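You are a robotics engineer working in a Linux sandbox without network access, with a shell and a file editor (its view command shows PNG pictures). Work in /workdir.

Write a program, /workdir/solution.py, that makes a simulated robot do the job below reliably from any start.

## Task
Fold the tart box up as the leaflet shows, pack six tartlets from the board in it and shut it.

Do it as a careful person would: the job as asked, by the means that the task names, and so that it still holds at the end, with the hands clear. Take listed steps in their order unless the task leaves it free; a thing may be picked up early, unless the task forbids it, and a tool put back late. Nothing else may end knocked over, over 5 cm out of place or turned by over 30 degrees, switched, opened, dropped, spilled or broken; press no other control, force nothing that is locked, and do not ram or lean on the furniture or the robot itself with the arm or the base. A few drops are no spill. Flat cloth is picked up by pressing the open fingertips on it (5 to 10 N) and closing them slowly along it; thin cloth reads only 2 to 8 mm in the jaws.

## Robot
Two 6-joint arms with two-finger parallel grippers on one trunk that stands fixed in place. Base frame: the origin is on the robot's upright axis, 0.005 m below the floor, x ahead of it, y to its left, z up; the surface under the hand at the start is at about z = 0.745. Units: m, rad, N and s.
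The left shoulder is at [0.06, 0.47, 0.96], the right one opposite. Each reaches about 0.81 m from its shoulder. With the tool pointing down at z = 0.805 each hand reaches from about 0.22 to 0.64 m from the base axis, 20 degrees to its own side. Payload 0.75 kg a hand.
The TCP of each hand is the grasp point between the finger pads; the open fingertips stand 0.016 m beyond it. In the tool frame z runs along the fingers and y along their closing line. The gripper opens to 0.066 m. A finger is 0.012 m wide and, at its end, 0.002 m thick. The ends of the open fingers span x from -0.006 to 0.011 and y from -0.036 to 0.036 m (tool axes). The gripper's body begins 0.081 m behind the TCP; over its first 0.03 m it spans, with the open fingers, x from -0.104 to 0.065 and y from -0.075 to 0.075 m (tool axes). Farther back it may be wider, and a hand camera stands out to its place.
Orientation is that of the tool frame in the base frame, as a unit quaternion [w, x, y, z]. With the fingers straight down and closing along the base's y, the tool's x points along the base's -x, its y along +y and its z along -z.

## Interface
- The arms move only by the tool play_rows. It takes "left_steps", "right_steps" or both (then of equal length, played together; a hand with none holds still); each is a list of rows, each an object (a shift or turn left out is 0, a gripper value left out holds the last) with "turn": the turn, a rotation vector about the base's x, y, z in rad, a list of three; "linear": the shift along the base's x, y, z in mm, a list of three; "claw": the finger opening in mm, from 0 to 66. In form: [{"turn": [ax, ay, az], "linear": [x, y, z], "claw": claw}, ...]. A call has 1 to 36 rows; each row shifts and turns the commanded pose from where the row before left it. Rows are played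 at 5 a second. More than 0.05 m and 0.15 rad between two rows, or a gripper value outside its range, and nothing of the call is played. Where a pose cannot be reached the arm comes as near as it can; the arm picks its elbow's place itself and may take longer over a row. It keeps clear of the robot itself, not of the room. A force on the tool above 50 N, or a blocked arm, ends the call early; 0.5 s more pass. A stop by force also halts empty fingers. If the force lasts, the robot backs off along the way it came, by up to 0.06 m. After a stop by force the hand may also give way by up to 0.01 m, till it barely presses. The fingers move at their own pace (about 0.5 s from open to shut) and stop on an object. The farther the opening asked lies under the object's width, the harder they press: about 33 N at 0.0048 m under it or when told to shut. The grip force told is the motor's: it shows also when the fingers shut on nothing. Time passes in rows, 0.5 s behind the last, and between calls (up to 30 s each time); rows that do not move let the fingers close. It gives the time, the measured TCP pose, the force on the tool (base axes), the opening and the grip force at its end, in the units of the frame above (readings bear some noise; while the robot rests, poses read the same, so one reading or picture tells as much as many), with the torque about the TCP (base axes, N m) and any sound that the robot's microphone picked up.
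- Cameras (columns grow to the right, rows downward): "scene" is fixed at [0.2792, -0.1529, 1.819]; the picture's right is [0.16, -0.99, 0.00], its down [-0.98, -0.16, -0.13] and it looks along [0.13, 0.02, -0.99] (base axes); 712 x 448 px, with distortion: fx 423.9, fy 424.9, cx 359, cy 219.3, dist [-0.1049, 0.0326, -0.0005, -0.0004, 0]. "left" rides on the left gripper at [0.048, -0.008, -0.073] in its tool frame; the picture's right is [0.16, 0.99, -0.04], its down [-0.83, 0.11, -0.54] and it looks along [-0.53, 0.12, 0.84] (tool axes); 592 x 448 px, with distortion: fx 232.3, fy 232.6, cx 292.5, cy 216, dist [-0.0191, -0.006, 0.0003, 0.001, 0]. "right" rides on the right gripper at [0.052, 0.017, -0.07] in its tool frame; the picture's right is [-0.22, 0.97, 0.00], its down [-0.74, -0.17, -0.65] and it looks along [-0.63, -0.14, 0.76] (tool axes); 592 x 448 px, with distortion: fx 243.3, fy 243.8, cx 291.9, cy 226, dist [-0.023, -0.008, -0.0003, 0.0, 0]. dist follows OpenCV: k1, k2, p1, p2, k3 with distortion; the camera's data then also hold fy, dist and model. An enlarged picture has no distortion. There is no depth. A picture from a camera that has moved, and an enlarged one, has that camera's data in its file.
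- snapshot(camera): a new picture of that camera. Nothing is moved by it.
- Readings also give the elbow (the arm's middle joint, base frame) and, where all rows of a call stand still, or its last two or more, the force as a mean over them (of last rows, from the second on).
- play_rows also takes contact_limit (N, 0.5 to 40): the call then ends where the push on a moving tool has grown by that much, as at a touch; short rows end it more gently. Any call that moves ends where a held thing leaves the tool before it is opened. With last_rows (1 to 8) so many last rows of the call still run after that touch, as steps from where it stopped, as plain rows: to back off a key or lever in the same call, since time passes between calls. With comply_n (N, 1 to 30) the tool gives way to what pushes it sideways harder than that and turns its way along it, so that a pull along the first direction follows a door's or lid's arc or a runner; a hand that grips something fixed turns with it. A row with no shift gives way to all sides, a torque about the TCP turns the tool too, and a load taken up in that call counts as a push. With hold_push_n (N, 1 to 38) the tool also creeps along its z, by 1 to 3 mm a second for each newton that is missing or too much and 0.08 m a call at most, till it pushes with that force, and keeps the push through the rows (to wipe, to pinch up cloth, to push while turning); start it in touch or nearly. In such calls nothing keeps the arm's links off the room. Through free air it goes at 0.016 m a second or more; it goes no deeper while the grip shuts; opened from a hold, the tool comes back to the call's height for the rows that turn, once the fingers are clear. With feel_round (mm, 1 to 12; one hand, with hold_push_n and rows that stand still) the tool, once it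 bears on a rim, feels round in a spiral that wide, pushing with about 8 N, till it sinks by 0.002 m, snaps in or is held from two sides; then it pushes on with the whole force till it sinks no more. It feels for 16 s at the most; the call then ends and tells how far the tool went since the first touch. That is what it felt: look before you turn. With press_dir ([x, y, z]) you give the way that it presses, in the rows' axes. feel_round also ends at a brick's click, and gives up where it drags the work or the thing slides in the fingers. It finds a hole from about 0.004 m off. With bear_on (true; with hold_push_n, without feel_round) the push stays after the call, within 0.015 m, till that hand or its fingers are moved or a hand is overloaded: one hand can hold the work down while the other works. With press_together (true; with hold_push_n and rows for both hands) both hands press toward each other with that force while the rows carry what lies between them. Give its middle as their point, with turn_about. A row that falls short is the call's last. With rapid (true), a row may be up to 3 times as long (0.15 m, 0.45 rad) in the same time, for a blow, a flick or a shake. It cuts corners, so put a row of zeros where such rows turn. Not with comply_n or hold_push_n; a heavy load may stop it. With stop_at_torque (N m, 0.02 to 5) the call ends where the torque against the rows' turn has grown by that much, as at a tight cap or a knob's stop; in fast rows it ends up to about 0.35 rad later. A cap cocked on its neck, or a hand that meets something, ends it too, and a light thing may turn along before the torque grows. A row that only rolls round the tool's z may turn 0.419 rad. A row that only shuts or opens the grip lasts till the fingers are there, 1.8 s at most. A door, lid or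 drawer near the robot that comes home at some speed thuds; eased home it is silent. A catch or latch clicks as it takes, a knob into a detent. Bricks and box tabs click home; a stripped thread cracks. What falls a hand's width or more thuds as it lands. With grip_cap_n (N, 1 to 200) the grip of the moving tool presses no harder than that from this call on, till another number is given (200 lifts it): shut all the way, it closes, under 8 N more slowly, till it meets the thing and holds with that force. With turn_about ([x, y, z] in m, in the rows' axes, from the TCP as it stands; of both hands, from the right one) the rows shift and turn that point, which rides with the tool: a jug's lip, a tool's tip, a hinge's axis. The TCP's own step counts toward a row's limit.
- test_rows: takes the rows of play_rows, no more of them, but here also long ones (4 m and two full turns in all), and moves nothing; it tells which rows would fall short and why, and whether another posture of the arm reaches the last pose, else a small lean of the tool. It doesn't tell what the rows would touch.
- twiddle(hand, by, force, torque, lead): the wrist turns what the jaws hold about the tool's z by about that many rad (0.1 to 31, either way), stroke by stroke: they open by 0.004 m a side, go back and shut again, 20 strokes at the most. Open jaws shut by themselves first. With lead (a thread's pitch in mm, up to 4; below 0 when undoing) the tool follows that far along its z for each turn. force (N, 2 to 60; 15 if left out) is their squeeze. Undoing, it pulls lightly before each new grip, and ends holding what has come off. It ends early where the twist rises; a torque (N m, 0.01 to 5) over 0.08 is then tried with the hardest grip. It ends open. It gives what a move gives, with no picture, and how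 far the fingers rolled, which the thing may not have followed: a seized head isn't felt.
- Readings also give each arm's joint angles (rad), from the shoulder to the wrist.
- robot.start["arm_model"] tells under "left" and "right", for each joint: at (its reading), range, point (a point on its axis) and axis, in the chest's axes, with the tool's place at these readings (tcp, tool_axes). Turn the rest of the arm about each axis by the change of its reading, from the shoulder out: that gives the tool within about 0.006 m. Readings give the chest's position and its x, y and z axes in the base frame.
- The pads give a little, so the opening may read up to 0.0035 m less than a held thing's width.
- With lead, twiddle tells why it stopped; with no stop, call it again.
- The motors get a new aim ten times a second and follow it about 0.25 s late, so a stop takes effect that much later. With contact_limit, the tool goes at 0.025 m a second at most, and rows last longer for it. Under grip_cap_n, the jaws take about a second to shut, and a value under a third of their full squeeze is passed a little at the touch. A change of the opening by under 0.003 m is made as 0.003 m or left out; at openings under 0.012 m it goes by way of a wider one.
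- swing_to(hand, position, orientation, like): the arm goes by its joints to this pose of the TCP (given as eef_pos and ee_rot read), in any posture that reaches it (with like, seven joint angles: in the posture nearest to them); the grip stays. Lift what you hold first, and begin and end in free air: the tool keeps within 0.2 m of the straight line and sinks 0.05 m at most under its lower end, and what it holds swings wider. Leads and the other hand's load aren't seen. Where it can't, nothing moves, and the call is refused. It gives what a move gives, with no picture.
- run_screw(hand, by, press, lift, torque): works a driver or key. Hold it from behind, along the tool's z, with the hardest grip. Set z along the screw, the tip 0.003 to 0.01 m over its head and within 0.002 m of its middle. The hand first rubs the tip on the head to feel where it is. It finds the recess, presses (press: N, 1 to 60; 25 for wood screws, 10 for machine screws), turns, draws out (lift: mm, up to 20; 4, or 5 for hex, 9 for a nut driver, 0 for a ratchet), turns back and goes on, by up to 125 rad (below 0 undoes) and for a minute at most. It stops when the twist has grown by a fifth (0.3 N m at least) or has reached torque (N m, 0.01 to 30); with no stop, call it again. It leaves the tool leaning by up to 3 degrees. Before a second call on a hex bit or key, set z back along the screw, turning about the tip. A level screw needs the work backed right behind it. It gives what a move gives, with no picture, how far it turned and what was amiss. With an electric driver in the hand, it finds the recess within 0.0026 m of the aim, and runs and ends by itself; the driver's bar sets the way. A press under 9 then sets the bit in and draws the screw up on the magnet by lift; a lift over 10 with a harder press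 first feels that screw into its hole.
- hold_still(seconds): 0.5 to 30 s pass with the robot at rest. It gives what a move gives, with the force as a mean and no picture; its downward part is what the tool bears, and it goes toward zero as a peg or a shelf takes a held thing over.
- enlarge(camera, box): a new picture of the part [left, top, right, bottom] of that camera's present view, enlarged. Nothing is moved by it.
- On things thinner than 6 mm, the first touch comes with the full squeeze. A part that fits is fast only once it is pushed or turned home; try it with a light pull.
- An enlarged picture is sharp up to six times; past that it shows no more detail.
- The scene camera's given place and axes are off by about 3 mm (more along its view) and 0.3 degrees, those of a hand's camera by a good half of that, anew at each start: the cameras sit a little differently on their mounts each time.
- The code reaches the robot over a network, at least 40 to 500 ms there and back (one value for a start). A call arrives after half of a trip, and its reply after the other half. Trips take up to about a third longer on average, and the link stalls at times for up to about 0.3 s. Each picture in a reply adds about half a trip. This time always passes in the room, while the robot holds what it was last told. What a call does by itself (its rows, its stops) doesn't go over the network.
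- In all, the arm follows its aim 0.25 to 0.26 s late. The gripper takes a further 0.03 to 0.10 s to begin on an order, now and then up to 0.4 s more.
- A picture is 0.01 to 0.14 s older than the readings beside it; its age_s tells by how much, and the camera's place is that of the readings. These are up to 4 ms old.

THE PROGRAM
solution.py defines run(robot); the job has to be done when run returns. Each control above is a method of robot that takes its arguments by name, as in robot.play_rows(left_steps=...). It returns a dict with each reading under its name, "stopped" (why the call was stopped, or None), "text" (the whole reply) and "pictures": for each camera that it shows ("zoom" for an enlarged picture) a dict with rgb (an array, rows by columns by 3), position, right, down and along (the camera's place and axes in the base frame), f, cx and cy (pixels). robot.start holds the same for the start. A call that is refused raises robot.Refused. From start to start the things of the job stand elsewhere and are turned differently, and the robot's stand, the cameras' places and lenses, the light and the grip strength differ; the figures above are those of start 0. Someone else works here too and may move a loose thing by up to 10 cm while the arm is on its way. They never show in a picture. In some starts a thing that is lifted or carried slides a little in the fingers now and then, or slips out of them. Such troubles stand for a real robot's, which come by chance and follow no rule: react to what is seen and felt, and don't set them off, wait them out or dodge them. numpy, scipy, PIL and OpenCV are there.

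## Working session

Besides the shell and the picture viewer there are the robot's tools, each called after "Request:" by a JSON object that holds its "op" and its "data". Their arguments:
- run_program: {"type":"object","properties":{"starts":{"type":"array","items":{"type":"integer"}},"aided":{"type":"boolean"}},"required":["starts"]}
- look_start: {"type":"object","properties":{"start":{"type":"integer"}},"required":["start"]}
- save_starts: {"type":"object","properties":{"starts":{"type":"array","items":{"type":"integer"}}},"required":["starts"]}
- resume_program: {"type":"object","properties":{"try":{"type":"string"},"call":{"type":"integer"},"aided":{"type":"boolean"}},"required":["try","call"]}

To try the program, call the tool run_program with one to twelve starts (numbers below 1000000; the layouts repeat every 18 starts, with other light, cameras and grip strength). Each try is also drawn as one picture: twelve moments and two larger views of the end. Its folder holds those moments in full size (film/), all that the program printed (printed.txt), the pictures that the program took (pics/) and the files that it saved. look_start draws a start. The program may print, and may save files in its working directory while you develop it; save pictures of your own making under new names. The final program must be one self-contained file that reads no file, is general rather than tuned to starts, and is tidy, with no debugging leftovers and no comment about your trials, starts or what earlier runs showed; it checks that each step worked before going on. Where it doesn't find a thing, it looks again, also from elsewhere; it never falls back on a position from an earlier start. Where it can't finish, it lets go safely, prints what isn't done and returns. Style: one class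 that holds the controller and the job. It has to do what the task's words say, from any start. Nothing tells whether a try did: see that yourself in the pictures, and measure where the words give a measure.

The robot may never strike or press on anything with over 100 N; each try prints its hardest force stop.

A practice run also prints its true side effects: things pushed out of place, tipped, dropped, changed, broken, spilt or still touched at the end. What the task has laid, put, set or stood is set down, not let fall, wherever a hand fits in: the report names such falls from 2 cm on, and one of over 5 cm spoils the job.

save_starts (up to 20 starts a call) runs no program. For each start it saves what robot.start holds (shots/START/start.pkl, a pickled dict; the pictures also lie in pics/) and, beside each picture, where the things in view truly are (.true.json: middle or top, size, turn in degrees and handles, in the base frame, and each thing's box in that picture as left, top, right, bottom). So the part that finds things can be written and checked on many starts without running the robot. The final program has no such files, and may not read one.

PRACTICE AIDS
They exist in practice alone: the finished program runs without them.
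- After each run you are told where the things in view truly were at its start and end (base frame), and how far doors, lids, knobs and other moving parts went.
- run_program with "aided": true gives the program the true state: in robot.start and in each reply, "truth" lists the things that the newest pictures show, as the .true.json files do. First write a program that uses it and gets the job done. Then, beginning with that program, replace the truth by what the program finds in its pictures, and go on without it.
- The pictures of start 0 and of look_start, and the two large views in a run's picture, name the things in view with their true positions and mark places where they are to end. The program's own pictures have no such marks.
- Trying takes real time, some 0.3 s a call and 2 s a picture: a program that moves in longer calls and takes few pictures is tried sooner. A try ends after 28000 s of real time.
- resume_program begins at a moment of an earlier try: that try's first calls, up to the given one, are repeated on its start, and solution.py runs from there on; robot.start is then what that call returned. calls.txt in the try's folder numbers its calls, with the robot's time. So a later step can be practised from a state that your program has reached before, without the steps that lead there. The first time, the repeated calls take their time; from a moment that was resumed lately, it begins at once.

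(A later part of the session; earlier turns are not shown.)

Request:
{"op": "run_program", "data": {"starts": [420,421,422,423,424,425,426,427,428,429,430,431], "aided": false}}

```text
start 420: the program crashed; ended at 1074 s after 410 calls; force stops 0; side effects: none; picture: runs/164_start420/film.png
truly, at the start (base frame, m): tart box middle [0.462, 0.301, 0.735], turned -6.0 degrees; tartlet middle [0.402, -0.023, 0.757], turned 88.0 degrees; tart box inside top [0.462, 0.302, 0.737], turned -6.0 degrees; tartlet middle [0.363, -0.078, 0.757], turned 148.0 degrees; tartlet middle [0.385, -0.172, 0.757], turned -105.0 degrees; tartlet middle [0.499, -0.056, 0.757], turned 116.0 degrees; tartlet middle [0.438, -0.12, 0.757], turned 15.0 degrees; tartlet middle [0.33, -0.142, 0.757], turned 54.0 degrees; tart box left front ear middle [0.332, 0.201, 0.735], turned to -0.0 degrees (shut 90.0, open 0.0); tart box wall top middle [0.449, 0.164, 0.735], turned to -0.0 degrees (shut 90.0, open 0.0); tart box inner wall middle [0.446, 0.138, 0.735], turned to 0.0 degrees (shut 90.0, open 0.0); tart box front wall middle [0.451, 0.191, 0.735], turned to -0.0 degrees (shut 90.0, open 0.0); tart box left side middle [0.342, 0.312, 0.735], turned to 0.0 degrees (shut 90.0, open 0.0); board middle [0.396, -0.104, 0.74], turned 142.0 degrees; tart box right front ear middle [0.57, 0.177, 0.735], turned to -0.0 degrees (shut 90.0, open 0.0); tart box right side middle [0.582, 0.289, 0.735], turned to 0.0 degrees (shut 90.0, open 0.0)
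truly, at the end (base frame, m): tart box middle [0.359, 0.134, 0.735], turned 7.0 degrees; tartlet middle [0.402, -0.023, 0.757], turned 88.0 degrees; tart box inside top [0.358, 0.136, 0.737], turned 7.0 degrees; tartlet middle [0.363, -0.078, 0.757], turned 148.0 degrees; tartlet middle [0.385, -0.172, 0.757], turned -105.0 degrees; tartlet middle [0.499, -0.056, 0.757], turned 116.0 degrees; tartlet middle [0.438, -0.12, 0.757], turned 15.0 degrees; tartlet middle [0.33, -0.142, 0.757], turned 54.0 degrees; tart box lid flap middle [0.323, 0.409, 0.842], turned to 66.4 degrees (shut 90.0, open 0.0); tart box left lid wing middle [0.243, 0.319, 0.807], turned to 95.1 degrees (shut 90.0, open 0.0); tart box lid middle [0.332, 0.336, 0.789], turned to -1.4 degrees (shut 90.0, open 0.0); tart box right lid wing middle [0.423, 0.343, 0.807], turned to 94.3 degrees (shut 90.0, open 0.0)
truly, parts that move: tart box left front ear turns from 90 (shut) to 0 (open) degrees: -0 at the start, -1.1 to 129.2 on the way, 89.6 at the end; tart box wall top turns from 90 (shut) to 0 (open) degrees: -0 at the start, -0 to 97.7 on the way, 89.5 at the end; tart box inner wall turns from 90 (shut) to 0 (open) degrees: 0 at the start, 0 to 109.1 on the way, 89.6 at the end; tart box front wall turns from 90 (shut) to 0 (open) degrees: -0 at the start, -1.1 to 90.5 on the way, 89.4 at the end; tart box left side turns from 90 (shut) to 0 (open) degrees: 0 at the start, 0 to 118.2 on the way, 89.2 at the end; tart box right front ear turns from 90 (shut) to 0 (open) degrees: -0 at the start, -1 to 150.6 on the way, 89.6 at the end; tart box right side turns from 90 (shut) to 0 (open) degrees: 0 at the start, 0 to 115.1 on the way, 89.2 at the end; tart box left lid wing turns from 90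 (shut) to 0 (open) degrees: 0 at the start, 0 to 172 on the way, 95.1 at the end
Traceback (most recent call last):
  File "solution.py", line 1814, in run
    TartBoxJob(robot).run()
    ~~~~~~~~~~~~~~~~~~~~~^^
  File "solution.py", line 1807, in run
    if not self.attempt(what, step):
           ~~~~~~~~~~~~^^^^^^^^^^^^
  File "solution.py", line 1791, in attempt
    step()
    ~~~~^^
  File "solution.py", line 1639, in pack
    effort, direct = self.plan_transfer(tartlets, movable, seats[seat], yaws)
                     ~~~~~~~~~~~~~~~~~~^^^^^^^^^^^^^^^^^^^^^^^^^^^^^^^^^^^^^^
  File "solution.py", line 1522, in plan_transfer
    endings = sorted((cost(hand, goal, yaw, lean, 57, ~(movable & inside)), hand, yaw, lean)
  File "solution.py", line 1522, in <genexpr>
    endings = sorted((cost(hand, goal, yaw, lean, 57, ~(movable & inside)), hand, yaw, lean)
                      ~~~~^^^^^^^^^^^^^^^^^^^^^^^^^^^^^^^^^^^^^^^^^^^^^^^^
  File "solution.py", line 1519, in cost
    return effort + 1.5 * max(abs(lean) - 18, 0) + np.interp(finger_room(point, np.r_[tops, rim]), (-20, -2, 3, 10), (600, 90, 15, 0))
                                                             ~~~~~~~~~~~^^^^^^^^^^^^^^^^^^^^^^^^^
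  File "solution.py", line 375, in finger_room
    for across in (-1, 0, 1) for side in (-1, 1) for half in (point["claw"] / 2, TARTLET_GRIP / 2)])
                                                                                 ^^^^^^^^^^^^
NameError: name 'TARTLET_GRIP' is not defined

start 421: the program crashed; ended at 909 s after 374 calls; force stops 0; side effects: none; picture: runs/164_start421/film.png
truly, at the start (base frame, m): tart box middle [0.356, 0.135, 0.743], turned 5.0 degrees; tartlet middle [0.381, -0.291, 0.764], turned -103.0 degrees; tart box inside top [0.356, 0.137, 0.744], turned 5.0 degrees; tartlet middle [0.534, -0.231, 0.764], turned -83.0 degrees; tartlet middle [0.431, -0.163, 0.764], turned -135.0 degrees; tartlet middle [0.375, -0.195, 0.764], turned -61.0 degrees; tartlet middle [0.47, -0.267, 0.764], turned 67.0 degrees; tartlet middle [0.526, -0.128, 0.764], turned 96.0 degrees; tart box front wall middle [0.365, 0.025, 0.743], turned to -0.0 degrees (shut 90.0, open 0.0); tart box wall top middle [0.367, -0.001, 0.743], turned to -0.0 degrees (shut 90.0, open 0.0); tart box inner wall middle [0.369, -0.028, 0.743], turned to 0.0 degrees (shut 90.0, open 0.0); tart box left front ear middle [0.246, 0.014, 0.743], turned to -0.0 degrees (shut 90.0, open 0.0); tart box left side middle [0.236, 0.126, 0.743], turned to 0.0 degrees (shut 90.0, open 0.0); tart box right front ear middle [0.485, 0.033, 0.743], turned to -0.0 degrees (shut 90.0, open 0.0); tart box right side middle [0.476, 0.145, 0.743], turned to 0.0 degrees (shut 90.0, open 0.0); board middle [0.457, -0.204, 0.747], turned -71.0 degrees
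truly, at the end (base frame, m): tart box middle [0.368, -0.006, 0.743], turned 3.0 degrees; tartlet middle [0.381, -0.291, 0.764], turned -103.0 degrees; tart box inside top [0.368, -0.005, 0.744], turned 3.0 degrees; tartlet middle [0.534, -0.231, 0.764], turned -83.0 degrees; tartlet middle [0.431, -0.163, 0.764], turned -135.0 degrees; tartlet middle [0.375, -0.195, 0.764], turned -61.0 degrees; tartlet middle [0.47, -0.267, 0.764], turned 67.0 degrees; tartlet middle [0.526, -0.128, 0.764], turned 96.0 degrees; tart box lid flap middle [0.353, 0.273, 0.851], turned to 57.5 degrees (shut 90.0, open 0.0)
truly, parts that move: tart box front wall turns from 90 (shut) to 0 (open) degrees: -0 at the start, -1.6 to 90.5 on the way, 89.4 at the end; tart box wall top turns from 90 (shut) to 0 (open) degrees: -0 at the start, -0.1 to 97.7 on the way, 93.3 at the end; tart box inner wall turns from 90 (shut) to 0 (open) degrees: 0 at the start, 0 to 109.1 on the way, 85.8 at the end; tart box left front ear turns from 90 (shut) to 0 (open) degrees: -0 at the start, -1.1 to 151.8 on the way, 89.6 at the end; tart box left side turns from 90 (shut) to 0 (open) degrees: 0 at the start, 0 to 125.7 on the way, 89.6 at the end; tart box right front ear turns from 90 (shut) to 0 (open) degrees: -0 at the start, -1.1 to 141.2 on the way, 89.6 at the end; tart box right side turns from 90 (shut) to 0 (open) degrees: 0 at the start, 0 to 120.5 on the way, 89.6 at the end; tart box lid flap turns from 90 (shut) to 0 (open) degrees: 0 at the start, 0 to 135.7 on the way, 57.5 at the end
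Traceback (most recent call last):
  File "solution.py", line 1814, in run
    TartBoxJob(robot).run()
    ~~~~~~~~~~~~~~~~~~~~~^^
  File "solution.py", line 1807, in run
    if not self.attempt(what, step):
           ~~~~~~~~~~~~^^^^^^^^^^^^
  File "solution.py", line 1791, in attempt
    step()
    ~~~~^^
  File "solution.py", line 1639, in pack
    effort, direct = self.plan_transfer(tartlets, movable, seats[seat], yaws)
                     ~~~~~~~~~~~~~~~~~~^^^^^^^^^^^^^^^^^^^^^^^^^^^^^^^^^^^^^^
  File "solution.py", line 1522, in plan_transfer
    endings = sorted((cost(hand, goal, yaw, lean, 57, ~(movable & inside)), hand, yaw, lean)
  File "solution.py", line 1522, in <genexpr>
    endings = sorted((cost(hand, goal, yaw, lean, 57, ~(movable & inside)), hand, yaw, lean)
                      ~~~~^^^^^^^^^^^^^^^^^^^^^^^^^^^^^^^^^^^^^^^^^^^^^^^^
  File "solution.py", line 1519, in cost
    return effort + 1.5 * max(abs(lean) - 18, 0) + np.interp(finger_room(point, np.r_[tops, rim]), (-20, -2, 3, 10), (600, 90, 15, 0))
                                                             ~~~~~~~~~~~^^^^^^^^^^^^^^^^^^^^^^^^^
  File "solution.py", line 375, in finger_room
    for across in (-1, 0, 1) for side in (-1, 1) for half in (point["claw"] / 2, TARTLET_GRIP / 2)])
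                                                                                 ^^^^^^^^^^^^
NameError: name 'TARTLET_GRIP' is not defined

start 422: the program crashed; ended at 928 s after 372 calls; force stops 0; side effects: none; picture: runs/164_start422/film.png
truly, at the start (base frame, m): tart box middle [0.432, 0.131, 0.743], turned -31.0 degrees; tartlet middle [0.398, -0.192, 0.764], turned -142.0 degrees; tart box inside top [0.433, 0.133, 0.745], turned -31.0 degrees; tartlet middle [0.302, -0.162, 0.764], turned -137.0 degrees; tartlet middle [0.36, -0.121, 0.764], turned 39.0 degrees; tartlet middle [0.413, -0.267, 0.764], turned 39.0 degrees; tartlet middle [0.333, -0.33, 0.764], turned -170.0 degrees; tartlet middle [0.29, -0.223, 0.764], turned -8.0 degrees; board middle [0.354, -0.221, 0.748], turned -161.0 degrees; tart box inner wall middle [0.348, -0.009, 0.743], turned to 0.0 degrees (shut 90.0, open 0.0); tart box wall top middle [0.362, 0.014, 0.743], turned to -0.0 degrees (shut 90.0, open 0.0); tart box left front ear middle [0.271, 0.096, 0.743], turned to -0.0 degrees (shut 90.0, open 0.0); tart box front wall middle [0.376, 0.037, 0.743], turned to -0.0 degrees (shut 90.0, open 0.0); tart box left side middle [0.329, 0.193, 0.743], turned to 0.0 degrees (shut 90.0, open 0.0); tart box right front ear middle [0.478, -0.027, 0.743], turned to -0.0 degrees (shut 90.0, open 0.0); tart box right side middle [0.535, 0.07, 0.743], turned to 0.0 degrees (shut 90.0, open 0.0)
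truly, at the end (base frame, m): tart box middle [0.38, 0.019, 0.743], turned 0.0 degrees; tartlet middle [0.398, -0.192, 0.764], turned -142.0 degrees; tart box inside top [0.38, 0.021, 0.745], turned 0.0 degrees; tartlet middle [0.302, -0.162, 0.764], turned -137.0 degrees; tartlet middle [0.36, -0.121, 0.764], turned 39.0 degrees; tartlet middle [0.413, -0.267, 0.764], turned 39.0 degrees; tartlet middle [0.333, -0.33, 0.764], turned -170.0 degrees; tartlet middle [0.29, -0.223, 0.764], turned -8.0 degrees; tart box lid flap middle [0.381, 0.298, 0.85], turned to 59.6 degrees (shut 90.0, open 0.0); board middle [0.354, -0.221, 0.748], turned -161.0 degrees
truly, parts that move: tart box inner wall turns from 90 (shut) to 0 (open) degrees: 0 at the start, 0 to 108.1 on the way, 96.7 at the end; tart box wall top turns from 90 (shut) to 0 (open) degrees: -0 at the start, -0.1 to 97.1 on the way, 82.3 at the end; tart box left front ear turns from 90 (shut) to 0 (open) degrees: -0 at the start, -1.1 to 152.1 on the way, 89.6 at the end; tart box front wall turns from 90 (shut) to 0 (open) degrees: -0 at the start, -0.3 to 89.9 on the way, 89.4 at the end; tart box left side turns from 90 (shut) to 0 (open) degrees: 0 at the start, 0 to 119 on the way, 89 at the end; tart box right front ear turns from 90 (shut) to 0 (open) degrees: -0 at the start, -1.1 to 152 on the way, 89.6 at the end; tart box right side turns from 90 (shut) to 0 (open) degrees: 0 at the start, 0 to 115.2 on the way, 89 at the end; tart box left lid wing turns from 90 (shut) to 0 (open) degrees: 0 at the start, 0 to 172 on the way, 92.9 at the end
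Traceback (most recent call last):
  File "solution.py", line 1814, in run
    TartBoxJob(robot).run()
    ~~~~~~~~~~~~~~~~~~~~~^^
  File "solution.py", line 1807, in run
    if not self.attempt(what, step):
           ~~~~~~~~~~~~^^^^^^^^^^^^
  File "solution.py", line 1791, in attempt
    step()
    ~~~~^^
  File "solution.py", line 1639, in pack
    effort, direct = self.plan_transfer(tartlets, movable, seats[seat], yaws)
                     ~~~~~~~~~~~~~~~~~~^^^^^^^^^^^^^^^^^^^^^^^^^^^^^^^^^^^^^^
  File "solution.py", line 1522, in plan_transfer
    endings = sorted((cost(hand, goal, yaw, lean, 57, ~(movable & inside)), hand, yaw, lean)
  File "solution.py", line 1522, in <genexpr>
    endings = sorted((cost(hand, goal, yaw, lean, 57, ~(movable & inside)), hand, yaw, lean)
                      ~~~~^^^^^^^^^^^^^^^^^^^^^^^^^^^^^^^^^^^^^^^^^^^^^^^^
  File "solution.py", line 1519, in cost
    return effort + 1.5 * max(abs(lean) - 18, 0) + np.interp(finger_room(point, np.r_[tops, rim]), (-20, -2, 3, 10), (600, 90, 15, 0))
                                                             ~~~~~~~~~~~^^^^^^^^^^^^^^^^^^^^^^^^^
  File "solution.py", line 375, in finger_room
    for across in (-1, 0, 1) for side in (-1, 1) for half in (point["claw"] / 2, TARTLET_GRIP / 2)])
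                                                                                 ^^^^^^^^^^^^
NameError: name 'TARTLET_GRIP' is not defined

start 423: the program ran to its end; ended at 884 s after 328 calls; force stops 0; side effects: none; picture: runs/164_start423/film.png
truly, at the start (base frame, m): tart box middle [0.326, 0.29, 0.748], turned 47.0 degrees; tartlet middle [0.468, -0.172, 0.77], turned -65.0 degrees; tart box inside top [0.325, 0.291, 0.75], turned 47.0 degrees; tartlet middle [0.392, -0.136, 0.77], turned -102.0 degrees; tartlet middle [0.35, 0.015, 0.77], turned 51.0 degrees; tartlet middle [0.444, 0.023, 0.77], turned 145.0 degrees; tartlet middle [0.36, -0.053, 0.77], turned -118.0 degrees; tartlet middle [0.455, -0.051, 0.77], turned -67.0 degrees; tart box front wall middle [0.407, 0.214, 0.748], turned to -0.0 degrees (shut 90.0, open 0.0); tart box right front ear middle [0.491, 0.301, 0.748], turned to -0.0 degrees (shut 90.0, open 0.0); tart box wall top middle [0.427, 0.196, 0.748], turned to -0.0 degrees (shut 90.0, open 0.0); tart box right side middle [0.408, 0.378, 0.748], turned to 0.0 degrees (shut 90.0, open 0.0); tart box inner wall middle [0.446, 0.178, 0.748], turned to 0.0 degrees (shut 90.0, open 0.0); box leaflet middle [0.65, 0.335, 0.88], turned -64.0 degrees; tart box left front ear middle [0.327, 0.125, 0.748], turned to -0.0 degrees (shut 90.0, open 0.0); tart box back wall middle [0.246, 0.365, 0.748], turned to -0.0 degrees (shut 90.0, open 0.0)
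truly, at the end (base frame, m): tart box middle [0.373, 0.307, 0.748], turned 0.0 degrees; tartlet middle [0.468, -0.172, 0.77], turned -65.0 degrees; tart box inside top [0.373, 0.309, 0.75], turned 0.0 degrees; tartlet middle [0.392, -0.136, 0.77], turned -102.0 degrees; tartlet middle [0.35, 0.015, 0.77], turned 51.0 degrees; tartlet middle [0.444, 0.023, 0.77], turned 145.0 degrees; tartlet middle [0.36, -0.053, 0.77], turned -118.0 degrees; tartlet middle [0.455, -0.051, 0.77], turned -67.0 degrees; tart box left lid wing middle [0.261, 0.525, 0.748], turned to 0.2 degrees (shut 90.0, open 0.0); tart box lid flap middle [0.371, 0.623, 0.748], turned to 0.0 degrees (shut 90.0, open 0.0); tart box lid middle [0.372, 0.522, 0.748], turned to 0.0 degrees (shut 90.0, open 0.0); tart box left back ear middle [0.269, 0.416, 0.771], turned to -1.1 degrees (shut 90.0, open 0.0); tart box back wall middle [0.372, 0.417, 0.748], turned to -0.0 degrees (shut 90.0, open 0.0); tart box right lid wing middle [0.482, 0.526, 0.749], turned to 0.4 degrees (shut 90.0, open 0.0); tart box right back ear middle [0.475, 0.417, 0.771], turned to 0.2 degrees (shut 90.0, open 0.0); tart box left side middle [0.27, 0.306, 0.771], turned to 74.3 degrees (shut 90.0, open 0.0)
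truly, parts that move: tart box front wall turns from 90 (shut) to 0 (open) degrees: -0 at the start, -2.5 to 91.5 on the way, 58.1 at the end; tart box right front ear turns from 90 (shut) to 0 (open) degrees: -0 at the start, -1.1 to 153.4 on the way, 81.8 at the end; tart box wall top turns from 90 (shut) to 0 (open) degrees: -0 at the start, -0.2 to 86 on the way, 54.2 at the end; tart box right side turns from 90 (shut) to 0 (open) degrees: 0 at the start, 0 to 111.8 on the way, 74.2 at the end; tart box inner wall turns from 90 (shut) to 0 (open) degrees: 0 at the start, 0 to 11.3 on the way, 2.1 at the end; tart box left front ear turns from 90 (shut) to 0 (open) degrees: -0 at the start, -1.1 to 142.8 on the way, 83.2 at the end; tart box back wall turns from 90 (shut) to 0 (open) degrees: -0 at the start, -0.2 to 0.7 on the way, -0 at the end; tart box right lid wing turns from 90 (shut) to 0 (open) degrees: 0 at the start, 0 to 0.4 on the way, 0.4 at the end
Trouble folding the front wall: the front wall has slipped off the finger
Trouble folding the front wall: the front wall has slipped off the finger
Trouble folding the front wall: the front wall has slipped off the finger
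Not done: folding the front wall, folding the back and the lid's flaps, packing the tartlets, shutting the lid

start 424: the program crashed; ended at 964 s after 349 calls; force stops 0; side effects: none; picture: runs/164_start424/film.png
truly, at the start (base frame, m): tart box middle [0.417, 0.221, 0.74], turned 24.0 degrees; tartlet middle [0.42, -0.108, 0.761], turned -101.0 degrees; tart box inside top [0.416, 0.222, 0.741], turned 24.0 degrees; tartlet middle [0.366, -0.199, 0.761], turned 80.0 degrees; tartlet middle [0.468, -0.272, 0.761], turned 156.0 degrees; tartlet middle [0.458, -0.169, 0.761], turned -38.0 degrees; tartlet middle [0.405, -0.282, 0.761], turned 84.0 degrees; tartlet middle [0.331, -0.119, 0.761], turned 34.0 degrees; tart box left front ear middle [0.353, 0.069, 0.74], turned to -0.0 degrees (shut 90.0, open 0.0); tart box left side middle [0.307, 0.172, 0.74], turned to 0.0 degrees (shut 90.0, open 0.0); tart box front wall middle [0.462, 0.12, 0.74], turned to -0.0 degrees (shut 90.0, open 0.0); tart box wall top middle [0.473, 0.095, 0.74], turned to -0.0 degrees (shut 90.0, open 0.0); tart box inner wall middle [0.483, 0.071, 0.74], turned to 0.0 degrees (shut 90.0, open 0.0); board middle [0.409, -0.19, 0.744], turned -155.0 degrees; tart box left back ear middle [0.263, 0.273, 0.74], turned to 0.0 degrees (shut 90.0, open 0.0); tart box back wall middle [0.372, 0.322, 0.74], turned to -0.0 degrees (shut 90.0, open 0.0)
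truly, at the end (base frame, m): tart box middle [0.365, 0.055, 0.74], turned 1.0 degrees; tartlet middle [0.42, -0.108, 0.761], turned -101.0 degrees; tart box inside top [0.365, 0.057, 0.741], turned 1.0 degrees; tartlet middle [0.366, -0.199, 0.761], turned 80.0 degrees; tartlet middle [0.468, -0.272, 0.761], turned 156.0 degrees; tartlet middle [0.458, -0.169, 0.761], turned -38.0 degrees; tartlet middle [0.405, -0.282, 0.761], turned 84.0 degrees; tartlet middle [0.331, -0.119, 0.761], turned 34.0 degrees; tart box lid flap middle [0.359, 0.334, 0.849], turned to 58.8 degrees (shut 90.0, open 0.0)
truly, parts that move: tart box left front ear turns from 90 (shut) to 0 (open) degrees: -0 at the start, -4 to 152.9 on the way, 89.6 at the end; tart box left side turns from 90 (shut) to 0 (open) degrees: 0 at the start, 0 to 116.7 on the way, 89.6 at the end; tart box front wall turns from 90 (shut) to 0 (open) degrees: -0 at the start, -0.5 to 90.6 on the way, 89.4 at the end; tart box wall top turns from 90 (shut) to 0 (open) degrees: -0 at the start, -0.2 to 97.6 on the way, 93.8 at the end; tart box inner wall turns from 90 (shut) to 0 (open) degrees: 0 at the start, 0 to 110.2 on the way, 85.3 at the end; tart box left back ear turns from 90 (shut) to 0 (open) degrees: 0 at the start, -4.2 to 100.5 on the way, 100.3 at the end; tart box back wall turns from 90 (shut) to 0 (open) degrees: -0 at the start, -1.8 to 26.3 on the way, 26.3 at the end; tart box lid flap turns from 90 (shut) to 0 (open) degrees: 0 at the start, 0 to 126.4 on the way, 58.8 at the end
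Traceback (most recent call last):
  File "solution.py", line 1814, in run
    TartBoxJob(robot).run()
    ~~~~~~~~~~~~~~~~~~~~~^^
  File "solution.py", line 1807, in run
    if not self.attempt(what, step):
           ~~~~~~~~~~~~^^^^^^^^^^^^
  File "solution.py", line 1791, in attempt
    step()
    ~~~~^^
  File "solution.py", line 1639, in pack
    effort, direct = self.plan_transfer(tartlets, movable, seats[seat], yaws)
                     ~~~~~~~~~~~~~~~~~~^^^^^^^^^^^^^^^^^^^^^^^^^^^^^^^^^^^^^^
  File "solution.py", line 1522, in plan_transfer
    endings = sorted((cost(hand, goal, yaw, lean, 57, ~(movable & inside)), hand, yaw, lean)
  File "solution.py", line 1522, in <genexpr>
    endings = sorted((cost(hand, goal, yaw, lean, 57, ~(movable & inside)), hand, yaw, lean)
                      ~~~~^^^^^^^^^^^^^^^^^^^^^^^^^^^^^^^^^^^^^^^^^^^^^^^^
  File "solution.py", line 1519, in cost
    return effort + 1.5 * max(abs(lean) - 18, 0) + np.interp(finger_room(point, np.r_[tops, rim]), (-20, -2, 3, 10), (600, 90, 15, 0))
                                                             ~~~~~~~~~~~^^^^^^^^^^^^^^^^^^^^^^^^^
  File "solution.py", line 375, in finger_room
    for across in (-1, 0, 1) for side in (-1, 1) for half in (point["claw"] / 2, TARTLET_GRIP / 2)])
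                                                                                 ^^^^^^^^^^^^
NameError: name 'TARTLET_GRIP' is not defined

start 425: the program crashed; ended at 1131 s after 448 calls; force stops 0; side effects: none; picture: runs/164_start425/film.png
truly, at the start (base frame, m): tart box middle [0.281, 0.37, 0.748], turned 6.0 degrees; tartlet middle [0.422, 0.06, 0.77], turned 175.0 degrees; tart box inside top [0.28, 0.371, 0.75], turned 6.0 degrees; tartlet middle [0.357, 0.061, 0.77], turned -124.0 degrees; tartlet middle [0.434, -0.024, 0.77], turned -164.0 degrees; tartlet middle [0.526, -0.032, 0.77], turned 154.0 degrees; tartlet middle [0.492, 0.055, 0.77], turned -32.0 degrees; tartlet middle [0.365, -0.023, 0.77], turned -73.0 degrees; box leaflet middle [0.6, 0.385, 0.88], turned -87.0 degrees; tart box right front ear middle [0.411, 0.27, 0.748], turned to -0.0 degrees (shut 90.0, open 0.0); tart box right side middle [0.4, 0.382, 0.748], turned to 0.0 degrees (shut 90.0, open 0.0); tart box front wall middle [0.292, 0.26, 0.748], turned to -0.0 degrees (shut 90.0, open 0.0); tart box wall top middle [0.294, 0.233, 0.748], turned to -0.0 degrees (shut 90.0, open 0.0); tart box inner wall middle [0.297, 0.207, 0.748], turned to 0.0 degrees (shut 90.0, open 0.0); board middle [0.432, 0.008, 0.753], turned -88.0 degrees; tart box right back ear middle [0.389, 0.491, 0.748], turned to 0.0 degrees (shut 90.0, open 0.0)
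truly, at the end (base frame, m): tart box middle [0.403, 0.196, 0.748], turned -1.0 degrees; tartlet middle [0.422, 0.061, 0.77], turned 175.0 degrees; tart box inside top [0.403, 0.198, 0.75], turned -1.0 degrees; tartlet middle [0.357, 0.061, 0.77], turned -124.0 degrees; tartlet middle [0.434, -0.024, 0.77], turned -164.0 degrees; tartlet middle [0.526, -0.032, 0.77], turned 154.0 degrees; tartlet middle [0.492, 0.055, 0.77], turned -32.0 degrees; tartlet middle [0.365, -0.023, 0.77], turned -73.0 degrees; tart box lid flap middle [0.408, 0.476, 0.86], turned to 46.9 degrees (shut 90.0, open 0.0); tart box left lid wing middle [0.316, 0.395, 0.824], turned to 94.3 degrees (shut 90.0, open 0.0); tart box lid middle [0.407, 0.398, 0.806], turned to -1.0 degrees (shut 90.0, open 0.0); tart box right lid wing middle [0.497, 0.391, 0.824], turned to 95.1 degrees (shut 90.0, open 0.0); tart box left back ear middle [0.334, 0.281, 0.772], turned to 90.3 degrees (shut 90.0, open 0.0)
truly, parts that move: tart box right front ear turns from 90 (shut) to 0 (open) degrees: -0 at the start, -1.1 to 141.6 on the way, 89.6 at the end; tart box right side turns from 90 (shut) to 0 (open) degrees: 0 at the start, 0 to 116.7 on the way, 88.9 at the end; tart box front wall turns from 90 (shut) to 0 (open) degrees: -0 at the start, -0.5 to 90.6 on the way, 89.4 at the end; tart box wall top turns from 90 (shut) to 0 (open) degrees: -0 at the start, -0.1 to 98.4 on the way, 84.6 at the end; tart box inner wall turns from 90 (shut) to 0 (open) degrees: 0 at the start, 0 to 109.5 on the way, 94.4 at the end; tart box right back ear turns from 90 (shut) to 0 (open) degrees: 0 at the start, -1.1 to 88.5 on the way, 88.4 at the end; tart box lid flap turns from 90 (shut) to 0 (open) degrees: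 0 at the start, 0 to 118.5 on the way, 46.9 at the end; tart box lid turns from 90 (shut) to 0 (open) degrees: 0 at the start, -1 to 6 on the way, -1 at the end
Trouble folding the front wall: the box is out of reach
Traceback (most recent call last):
  File "solution.py", line 1814, in run
    TartBoxJob(robot).run()
    ~~~~~~~~~~~~~~~~~~~~~^^
  File "solution.py", line 1807, in run
    if not self.attempt(what, step):
           ~~~~~~~~~~~~^^^^^^^^^^^^
  File "solution.py", line 1791, in attempt
    step()
    ~~~~^^
  File "solution.py", line 1639, in pack
    effort, direct = self.plan_transfer(tartlets, movable, seats[seat], yaws)
                     ~~~~~~~~~~~~~~~~~~^^^^^^^^^^^^^^^^^^^^^^^^^^^^^^^^^^^^^^
  File "solution.py", line 1522, in plan_transfer
    endings = sorted((cost(hand, goal, yaw, lean, 57, ~(movable & inside)), hand, yaw, lean)
  File "solution.py", line 1522, in <genexpr>
    endings = sorted((cost(hand, goal, yaw, lean, 57, ~(movable & inside)), hand, yaw, lean)
                      ~~~~^^^^^^^^^^^^^^^^^^^^^^^^^^^^^^^^^^^^^^^^^^^^^^^^
  File "solution.py", line 1519, in cost
    return effort + 1.5 * max(abs(lean) - 18, 0) + np.interp(finger_room(point, np.r_[tops, rim]), (-20, -2, 3, 10), (600, 90, 15, 0))
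                                                             ~~~~~~~~~~~^^^^^^^^^^^^^^^^^^^^^^^^^
  File "solution.py", line 375, in finger_room
    for across in (-1, 0, 1) for side in (-1, 1) for half in (point["claw"] / 2, TARTLET_GRIP / 2)])
                                                                                 ^^^^^^^^^^^^
NameError: name 'TARTLET_GRIP' is not defined

start 426: the program crashed; ended at 950 s after 359 calls; force stops 0; side effects: none; picture: runs/164_start426/film.png
truly, at the start (base frame, m): tart box middle [0.401, 0.203, 0.748], turned 17.0 degrees; tartlet middle [0.444, -0.282, 0.769], turned -179.0 degrees; tart box inside top [0.4, 0.205, 0.75], turned 17.0 degrees; tartlet middle [0.501, -0.198, 0.769], turned -59.0 degrees; tartlet middle [0.411, -0.204, 0.769], turned -67.0 degrees; tartlet middle [0.58, -0.148, 0.769], turned 57.0 degrees; tartlet middle [0.498, -0.091, 0.769], turned -15.0 degrees; tartlet middle [0.424, -0.144, 0.769], turned 8.0 degrees; tart box left front ear middle [0.319, 0.06, 0.748], turned to -0.0 degrees (shut 90.0, open 0.0); tart box left side middle [0.286, 0.168, 0.748], turned to 0.0 degrees (shut 90.0, open 0.0); tart box front wall middle [0.433, 0.098, 0.748], turned to -0.0 degrees (shut 90.0, open 0.0); tart box wall top middle [0.441, 0.072, 0.748], turned to -0.0 degrees (shut 90.0, open 0.0); tart box inner wall middle [0.449, 0.047, 0.748], turned to 0.0 degrees (shut 90.0, open 0.0); board middle [0.479, -0.18, 0.753], turned -45.0 degrees; tart box left back ear middle [0.254, 0.272, 0.748], turned to 0.0 degrees (shut 90.0, open 0.0); tart box back wall middle [0.368, 0.308, 0.748], turned to -0.0 degrees (shut 90.0, open 0.0)
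truly, at the end (base frame, m): tart box middle [0.372, 0.03, 0.748], turned 8.0 degrees; tartlet middle [0.444, -0.282, 0.769], turned -179.0 degrees; tart box inside top [0.372, 0.032, 0.75], turned 8.0 degrees; tartlet middle [0.501, -0.198, 0.769], turned -59.0 degrees; tartlet middle [0.411, -0.204, 0.769], turned -67.0 degrees; tartlet middle [0.58, -0.148, 0.769], turned 57.0 degrees; tartlet middle [0.498, -0.091, 0.769], turned -15.0 degrees; tartlet middle [0.424, -0.144, 0.769], turned 8.0 degrees; tart box lid flap middle [0.335, 0.308, 0.855], turned to 57.9 degrees (shut 90.0, open 0.0)
truly, parts that move: tart box left front ear turns from 90 (shut) to 0 (open) degrees: -0 at the start, -1.1 to 150.3 on the way, 89.6 at the end; tart box left side turns from 90 (shut) to 0 (open) degrees: 0 at the start, 0 to 117.9 on the way, 88.8 at the end; tart box front wall turns from 90 (shut) to 0 (open) degrees: -0 at the start, -1 to 89.9 on the way, 89.4 at the end; tart box wall top turns from 90 (shut) to 0 (open) degrees: -0 at the start, -0.1 to 97.6 on the way, 82.2 at the end; tart box inner wall turns from 90 (shut) to 0 (open) degrees: 0 at the start, 0 to 108.4 on the way, 96.8 at the end; tart box left back ear turns from 90 (shut) to 0 (open) degrees: 0 at the start, -1.1 to 90.7 on the way, 90.5 at the end; tart box back wall turns from 90 (shut) to 0 (open) degrees: -0 at the start, -1.8 to 26.3 on the way, 25.9 at the end; tart box lid flap turns from 90 (shut) to 0 (open) degrees: 0 at the start, 0 to 129.4 on the way, 57.9 at the end
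Traceback (most recent call last):
  File "solution.py", line 1814, in run
    TartBoxJob(robot).run()
    ~~~~~~~~~~~~~~~~~~~~~^^
  File "solution.py", line 1807, in run
    if not self.attempt(what, step):
           ~~~~~~~~~~~~^^^^^^^^^^^^
  File "solution.py", line 1791, in attempt
    step()
    ~~~~^^
  File "solution.py", line 1639, in pack
    effort, direct = self.plan_transfer(tartlets, movable, seats[seat], yaws)
                     ~~~~~~~~~~~~~~~~~~^^^^^^^^^^^^^^^^^^^^^^^^^^^^^^^^^^^^^^
  File "solution.py", line 1522, in plan_transfer
    endings = sorted((cost(hand, goal, yaw, lean, 57, ~(movable & inside)), hand, yaw, lean)
  File "solution.py", line 1522, in <genexpr>
    endings = sorted((cost(hand, goal, yaw, lean, 57, ~(movable & inside)), hand, yaw, lean)
                      ~~~~^^^^^^^^^^^^^^^^^^^^^^^^^^^^^^^^^^^^^^^^^^^^^^^^
  File "solution.py", line 1519, in cost
    return effort + 1.5 * max(abs(lean) - 18, 0) + np.interp(finger_room(point, np.r_[tops, rim]), (-20, -2, 3, 10), (600, 90, 15, 0))
                                                             ~~~~~~~~~~~^^^^^^^^^^^^^^^^^^^^^^^^^
  File "solution.py", line 375, in finger_room
    for across in (-1, 0, 1) for side in (-1, 1) for half in (point["claw"] / 2, TARTLET_GRIP / 2)])
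                                                                                 ^^^^^^^^^^^^
NameError: name 'TARTLET_GRIP' is not defined

start 427: the program crashed; ended at 867 s after 363 calls; force stops 0; side effects: none; picture: runs/164_start427/film.png
truly, at the start (base frame, m): tart box middle [0.41, 0.185, 0.734], turned 2.0 degrees; tartlet middle [0.46, -0.077, 0.755], turned -155.0 degrees; tart box inside top [0.41, 0.186, 0.736], turned 2.0 degrees; tartlet middle [0.536, -0.173, 0.755], turned 121.0 degrees; tartlet middle [0.547, -0.06, 0.755], turned 45.0 degrees; tartlet middle [0.446, -0.147, 0.755], turned -62.0 degrees; tartlet middle [0.377, -0.162, 0.755], turned -76.0 degrees; tartlet middle [0.396, -0.04, 0.755], turned -115.0 degrees; tart box front wall middle [0.414, 0.075, 0.734], turned to -0.0 degrees (shut 90.0, open 0.0); tart box wall top middle [0.415, 0.048, 0.734], turned to -0.0 degrees (shut 90.0, open 0.0); tart box inner wall middle [0.416, 0.021, 0.734], turned to 0.0 degrees (shut 90.0, open 0.0); tart box left front ear middle [0.294, 0.068, 0.734], turned to -0.0 degrees (shut 90.0, open 0.0); tart box left side middle [0.29, 0.18, 0.734], turned to 0.0 degrees (shut 90.0, open 0.0); tart box right front ear middle [0.534, 0.077, 0.734], turned to -0.0 degrees (shut 90.0, open 0.0); tart box right side middle [0.53, 0.189, 0.734], turned to 0.0 degrees (shut 90.0, open 0.0); tart box back wall middle [0.406, 0.295, 0.734], turned to -0.0 degrees (shut 90.0, open 0.0)
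truly, at the end (base frame, m): tart box middle [0.379, 0.097, 0.734], turned 2.0 degrees; tartlet middle [0.46, -0.077, 0.755], turned -155.0 degrees; tart box inside top [0.379, 0.099, 0.736], turned 2.0 degrees; tartlet middle [0.536, -0.173, 0.755], turned 121.0 degrees; tartlet middle [0.547, -0.06, 0.755], turned 45.0 degrees; tartlet middle [0.446, -0.147, 0.755], turned -62.0 degrees; tartlet middle [0.377, -0.162, 0.755], turned -76.0 degrees; tartlet middle [0.396, -0.04, 0.755], turned -115.0 degrees; tart box lid flap middle [0.368, 0.376, 0.844], turned to 54.9 degrees (shut 90.0, open 0.0); tart box left lid wing middle [0.28, 0.291, 0.808], turned to 93.4 degrees (shut 90.0, open 0.0); tart box lid middle [0.371, 0.3, 0.79], turned to -1.2 degrees (shut 90.0, open 0.0)
truly, parts that move: tart box front wall turns from 90 (shut) to 0 (open) degrees: -0 at the start, -1.1 to 90.7 on the way, 89.4 at the end; tart box wall top turns from 90 (shut) to 0 (open) degrees: -0 at the start, -0.1 to 97.5 on the way, 84.5 at the end; tart box inner wall turns from 90 (shut) to 0 (open) degrees: 0 at the start, 0 to 108.9 on the way, 94.5 at the end; tart box left front ear turns from 90 (shut) to 0 (open) degrees: -0 at the start, -1.1 to 153.4 on the way, 89.6 at the end; tart box left side turns from 90 (shut) to 0 (open) degrees: 0 at the start, 0 to 118.3 on the way, 89 at the end; tart box right front ear turns from 90 (shut) to 0 (open) degrees: -0 at the start, -1.1 to 153.7 on the way, 89.6 at the end; tart box right side turns from 90 (shut) to 0 (open) degrees: 0 at the start, 0 to 112.8 on the way, 90.2 at the end; tart box back wall turns from 90 (shut) to 0 (open) degrees: -0 at the start, -1.7 to 26.7 on the way, 26.6 at the end
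Traceback (most recent call last):
  File "solution.py", line 1814, in run
    TartBoxJob(robot).run()
    ~~~~~~~~~~~~~~~~~~~~~^^
  File "solution.py", line 1807, in run
    if not self.attempt(what, step):
           ~~~~~~~~~~~~^^^^^^^^^^^^
  File "solution.py", line 1791, in attempt
    step()
    ~~~~^^
  File "solution.py", line 1639, in pack
    effort, direct = self.plan_transfer(tartlets, movable, seats[seat], yaws)
                     ~~~~~~~~~~~~~~~~~~^^^^^^^^^^^^^^^^^^^^^^^^^^^^^^^^^^^^^^
  File "solution.py", line 1522, in plan_transfer
    endings = sorted((cost(hand, goal, yaw, lean, 57, ~(movable & inside)), hand, yaw, lean)
  File "solution.py", line 1522, in <genexpr>
    endings = sorted((cost(hand, goal, yaw, lean, 57, ~(movable & inside)), hand, yaw, lean)
                      ~~~~^^^^^^^^^^^^^^^^^^^^^^^^^^^^^^^^^^^^^^^^^^^^^^^^
  File "solution.py", line 1519, in cost
    return effort + 1.5 * max(abs(lean) - 18, 0) + np.interp(finger_room(point, np.r_[tops, rim]), (-20, -2, 3, 10), (600, 90, 15, 0))
                                                             ~~~~~~~~~~~^^^^^^^^^^^^^^^^^^^^^^^^^
  File "solution.py", line 375, in finger_room
    for across in (-1, 0, 1) for side in (-1, 1) for half in (point["claw"] / 2, TARTLET_GRIP / 2)])
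                                                                                 ^^^^^^^^^^^^
NameError: name 'TARTLET_GRIP' is not defined

start 428: the program crashed; ended at 874 s after 348 calls; force stops 0; side effects: none; picture: runs/164_start428/film.png
truly, at the start (base frame, m): tart box middle [0.361, 0.138, 0.742], turned -7.0 degrees; tartlet middle [0.385, -0.16, 0.763], turned 100.0 degrees; tart box inside top [0.361, 0.14, 0.744], turned -7.0 degrees; tartlet middle [0.303, -0.124, 0.763], turned -60.0 degrees; tartlet middle [0.342, -0.322, 0.763], turned -108.0 degrees; tartlet middle [0.36, -0.236, 0.763], turned 51.0 degrees; tartlet middle [0.271, -0.272, 0.763], turned 116.0 degrees; tartlet middle [0.297, -0.195, 0.763], turned 99.0 degrees; tart box inner wall middle [0.34, -0.024, 0.742], turned to 0.0 degrees (shut 90.0, open 0.0); tart box wall top middle [0.344, 0.002, 0.742], turned to -0.0 degrees (shut 90.0, open 0.0); tart box front wall middle [0.347, 0.028, 0.742], turned to -0.0 degrees (shut 90.0, open 0.0); tart box left front ear middle [0.228, 0.042, 0.742], turned to -0.0 degrees (shut 90.0, open 0.0); tart box left side middle [0.242, 0.153, 0.742], turned to 0.0 degrees (shut 90.0, open 0.0); tart box right front ear middle [0.466, 0.011, 0.742], turned to -0.0 degrees (shut 90.0, open 0.0); board middle [0.323, -0.219, 0.747], turned 170.0 degrees; tart box right side middle [0.48, 0.122, 0.742], turned to 0.0 degrees (shut 90.0, open 0.0)
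truly, at the end (base frame, m): tart box middle [0.37, 0.018, 0.742], turned 0.0 degrees; tartlet middle [0.385, -0.16, 0.763], turned 100.0 degrees; tart box inside top [0.37, 0.019, 0.744], turned 0.0 degrees; tartlet middle [0.303, -0.124, 0.763], turned -60.0 degrees; tartlet middle [0.342, -0.322, 0.763], turned -108.0 degrees; tartlet middle [0.36, -0.236, 0.763], turned 51.0 degrees; tartlet middle [0.271, -0.272, 0.763], turned 116.0 degrees; tartlet middle [0.297, -0.195, 0.763], turned 99.0 degrees; tart box lid flap middle [0.372, 0.297, 0.851], turned to 56.1 degrees (shut 90.0, open 0.0); board middle [0.323, -0.219, 0.747], turned 170.0 degrees
truly, parts that move: tart box inner wall turns from 90 (shut) to 0 (open) degrees: 0 at the start, 0 to 109.9 on the way, 85 at the end; tart box wall top turns from 90 (shut) to 0 (open) degrees: -0 at the start, -0.1 to 97.1 on the way, 94.1 at the end; tart box front wall turns from 90 (shut) to 0 (open) degrees: -0 at the start, -1.6 to 90.6 on the way, 89.4 at the end; tart box left front ear turns from 90 (shut) to 0 (open) degrees: -0 at the start, -4 to 152.2 on the way, 89.6 at the end; tart box left side turns from 90 (shut) to 0 (open) degrees: 0 at the start, 0 to 130.9 on the way, 89.7 at the end; tart box right front ear turns from 90 (shut) to 0 (open) degrees: -0 at the start, -1.1 to 152.1 on the way, 89.6 at the end; tart box right side turns from 90 (shut) to 0 (open) degrees: 0 at the start, 0 to 116.9 on the way, 89.7 at the end; tart box lid flap turns from 90 (shut) to 0 (open) degrees: 0 at the start, 0 to 118.7 on the way, 56.1 at the end
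Traceback (most recent call last):
  File "solution.py", line 1814, in run
    TartBoxJob(robot).run()
    ~~~~~~~~~~~~~~~~~~~~~^^
  File "solution.py", line 1807, in run
    if not self.attempt(what, step):
           ~~~~~~~~~~~~^^^^^^^^^^^^
  File "solution.py", line 1791, in attempt
    step()
    ~~~~^^
  File "solution.py", line 1639, in pack
    effort, direct = self.plan_transfer(tartlets, movable, seats[seat], yaws)
                     ~~~~~~~~~~~~~~~~~~^^^^^^^^^^^^^^^^^^^^^^^^^^^^^^^^^^^^^^
  File "solution.py", line 1522, in plan_transfer
    endings = sorted((cost(hand, goal, yaw, lean, 57, ~(movable & inside)), hand, yaw, lean)
  File "solution.py", line 1522, in <genexpr>
    endings = sorted((cost(hand, goal, yaw, lean, 57, ~(movable & inside)), hand, yaw, lean)
                      ~~~~^^^^^^^^^^^^^^^^^^^^^^^^^^^^^^^^^^^^^^^^^^^^^^^^
  File "solution.py", line 1519, in cost
    return effort + 1.5 * max(abs(lean) - 18, 0) + np.interp(finger_room(point, np.r_[tops, rim]), (-20, -2, 3, 10), (600, 90, 15, 0))
                                                             ~~~~~~~~~~~^^^^^^^^^^^^^^^^^^^^^^^^^
  File "solution.py", line 375, in finger_room
    for across in (-1, 0, 1) for side in (-1, 1) for half in (point["claw"] / 2, TARTLET_GRIP / 2)])
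                                                                                 ^^^^^^^^^^^^
NameError: name 'TARTLET_GRIP' is not defined

start 429: the program crashed; ended at 1073 s after 415 calls; force stops 0; side effects: none; picture: runs/164_start429/film.png
truly, at the start (base frame, m): tart box middle [0.407, 0.137, 0.733], turned -8.0 degrees; tartlet middle [0.531, -0.232, 0.755], turned -52.0 degrees; tart box inside top [0.408, 0.139, 0.735], turned -8.0 degrees; tartlet middle [0.598, -0.152, 0.755], turned 95.0 degrees; tartlet middle [0.498, -0.154, 0.755], turned -68.0 degrees; tartlet middle [0.621, -0.255, 0.755], turned 143.0 degrees; tartlet middle [0.533, -0.092, 0.755], turned 136.0 degrees; tartlet middle [0.664, -0.207, 0.755], turned -11.0 degrees; board middle [0.584, -0.193, 0.738], turned -130.0 degrees; tart box left front ear middle [0.273, 0.042, 0.733], turned to -0.0 degrees (shut 90.0, open 0.0); tart box left side middle [0.288, 0.154, 0.733], turned to 0.0 degrees (shut 90.0, open 0.0); tart box inner wall middle [0.385, -0.025, 0.733], turned to 0.0 degrees (shut 90.0, open 0.0); tart box front wall middle [0.392, 0.028, 0.733], turned to -0.0 degrees (shut 90.0, open 0.0); tart box wall top middle [0.389, 0.002, 0.733], turned to -0.0 degrees (shut 90.0, open 0.0); tart box left back ear middle [0.303, 0.262, 0.733], turned to 0.0 degrees (shut 90.0, open 0.0); tart box right front ear middle [0.511, 0.01, 0.733], turned to -0.0 degrees (shut 90.0, open 0.0)
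truly, at the end (base frame, m): tart box middle [0.371, -0.024, 0.733], turned 3.0 degrees; tartlet middle [0.531, -0.232, 0.755], turned -52.0 degrees; tart box inside top [0.371, -0.022, 0.735], turned 3.0 degrees; tartlet middle [0.598, -0.152, 0.755], turned 95.0 degrees; tartlet middle [0.498, -0.154, 0.755], turned -68.0 degrees; tartlet middle [0.621, -0.255, 0.755], turned 143.0 degrees; tartlet middle [0.533, -0.092, 0.755], turned 136.0 degrees; tartlet middle [0.664, -0.207, 0.755], turned -11.0 degrees; tart box lid flap middle [0.358, 0.254, 0.841], turned to 61.4 degrees (shut 90.0, open 0.0)
truly, parts that move: tart box left front ear turns from 90 (shut) to 0 (open) degrees: -0 at the start, -1.1 to 152.5 on the way, 89.6 at the end; tart box left side turns from 90 (shut) to 0 (open) degrees: 0 at the start, 0 to 113 on the way, 89.3 at the end; tart box inner wall turns from 90 (shut) to 0 (open) degrees: 0 at the start, 0 to 108.9 on the way, 97.1 at the end; tart box front wall turns from 90 (shut) to 0 (open) degrees: -0 at the start, -1.3 to 90.1 on the way, 89.4 at the end; tart box wall top turns from 90 (shut) to 0 (open) degrees: -0 at the start, -0 to 97.4 on the way, 81.9 at the end; tart box left back ear turns from 90 (shut) to 0 (open) degrees: 0 at the start, -1.1 to 89.1 on the way, 89.1 at the end; tart box right front ear turns from 90 (shut) to 0 (open) degrees: -0 at the start, -1.1 to 151.8 on the way, 89.6 at the end; tart box lid flap turns from 90 (shut) to 0 (open) degrees: 0 at the start, 0 to 134.7 on the way, 61.4 at the end
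Traceback (most recent call last):
  File "solution.py", line 1814, in run
    TartBoxJob(robot).run()
    ~~~~~~~~~~~~~~~~~~~~~^^
  File "solution.py", line 1807, in run
    if not self.attempt(what, step):
           ~~~~~~~~~~~~^^^^^^^^^^^^
  File "solution.py", line 1791, in attempt
    step()
    ~~~~^^
  File "solution.py", line 1639, in pack
    effort, direct = self.plan_transfer(tartlets, movable, seats[seat], yaws)
                     ~~~~~~~~~~~~~~~~~~^^^^^^^^^^^^^^^^^^^^^^^^^^^^^^^^^^^^^^
  File "solution.py", line 1522, in plan_transfer
    endings = sorted((cost(hand, goal, yaw, lean, 57, ~(movable & inside)), hand, yaw, lean)
  File "solution.py", line 1522, in <genexpr>
    endings = sorted((cost(hand, goal, yaw, lean, 57, ~(movable & inside)), hand, yaw, lean)
                      ~~~~^^^^^^^^^^^^^^^^^^^^^^^^^^^^^^^^^^^^^^^^^^^^^^^^
  File "solution.py", line 1519, in cost
    return effort + 1.5 * max(abs(lean) - 18, 0) + np.interp(finger_room(point, np.r_[tops, rim]), (-20, -2, 3, 10), (600, 90, 15, 0))
                                                             ~~~~~~~~~~~^^^^^^^^^^^^^^^^^^^^^^^^^
  File "solution.py", line 375, in finger_room
    for across in (-1, 0, 1) for side in (-1, 1) for half in (point["claw"] / 2, TARTLET_GRIP / 2)])
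                                                                                 ^^^^^^^^^^^^
NameError: name 'TARTLET_GRIP' is not defined

start 430: the program crashed; ended at 1063 s after 368 calls; force stops 0; side effects: none; picture: runs/164_start430/film.png
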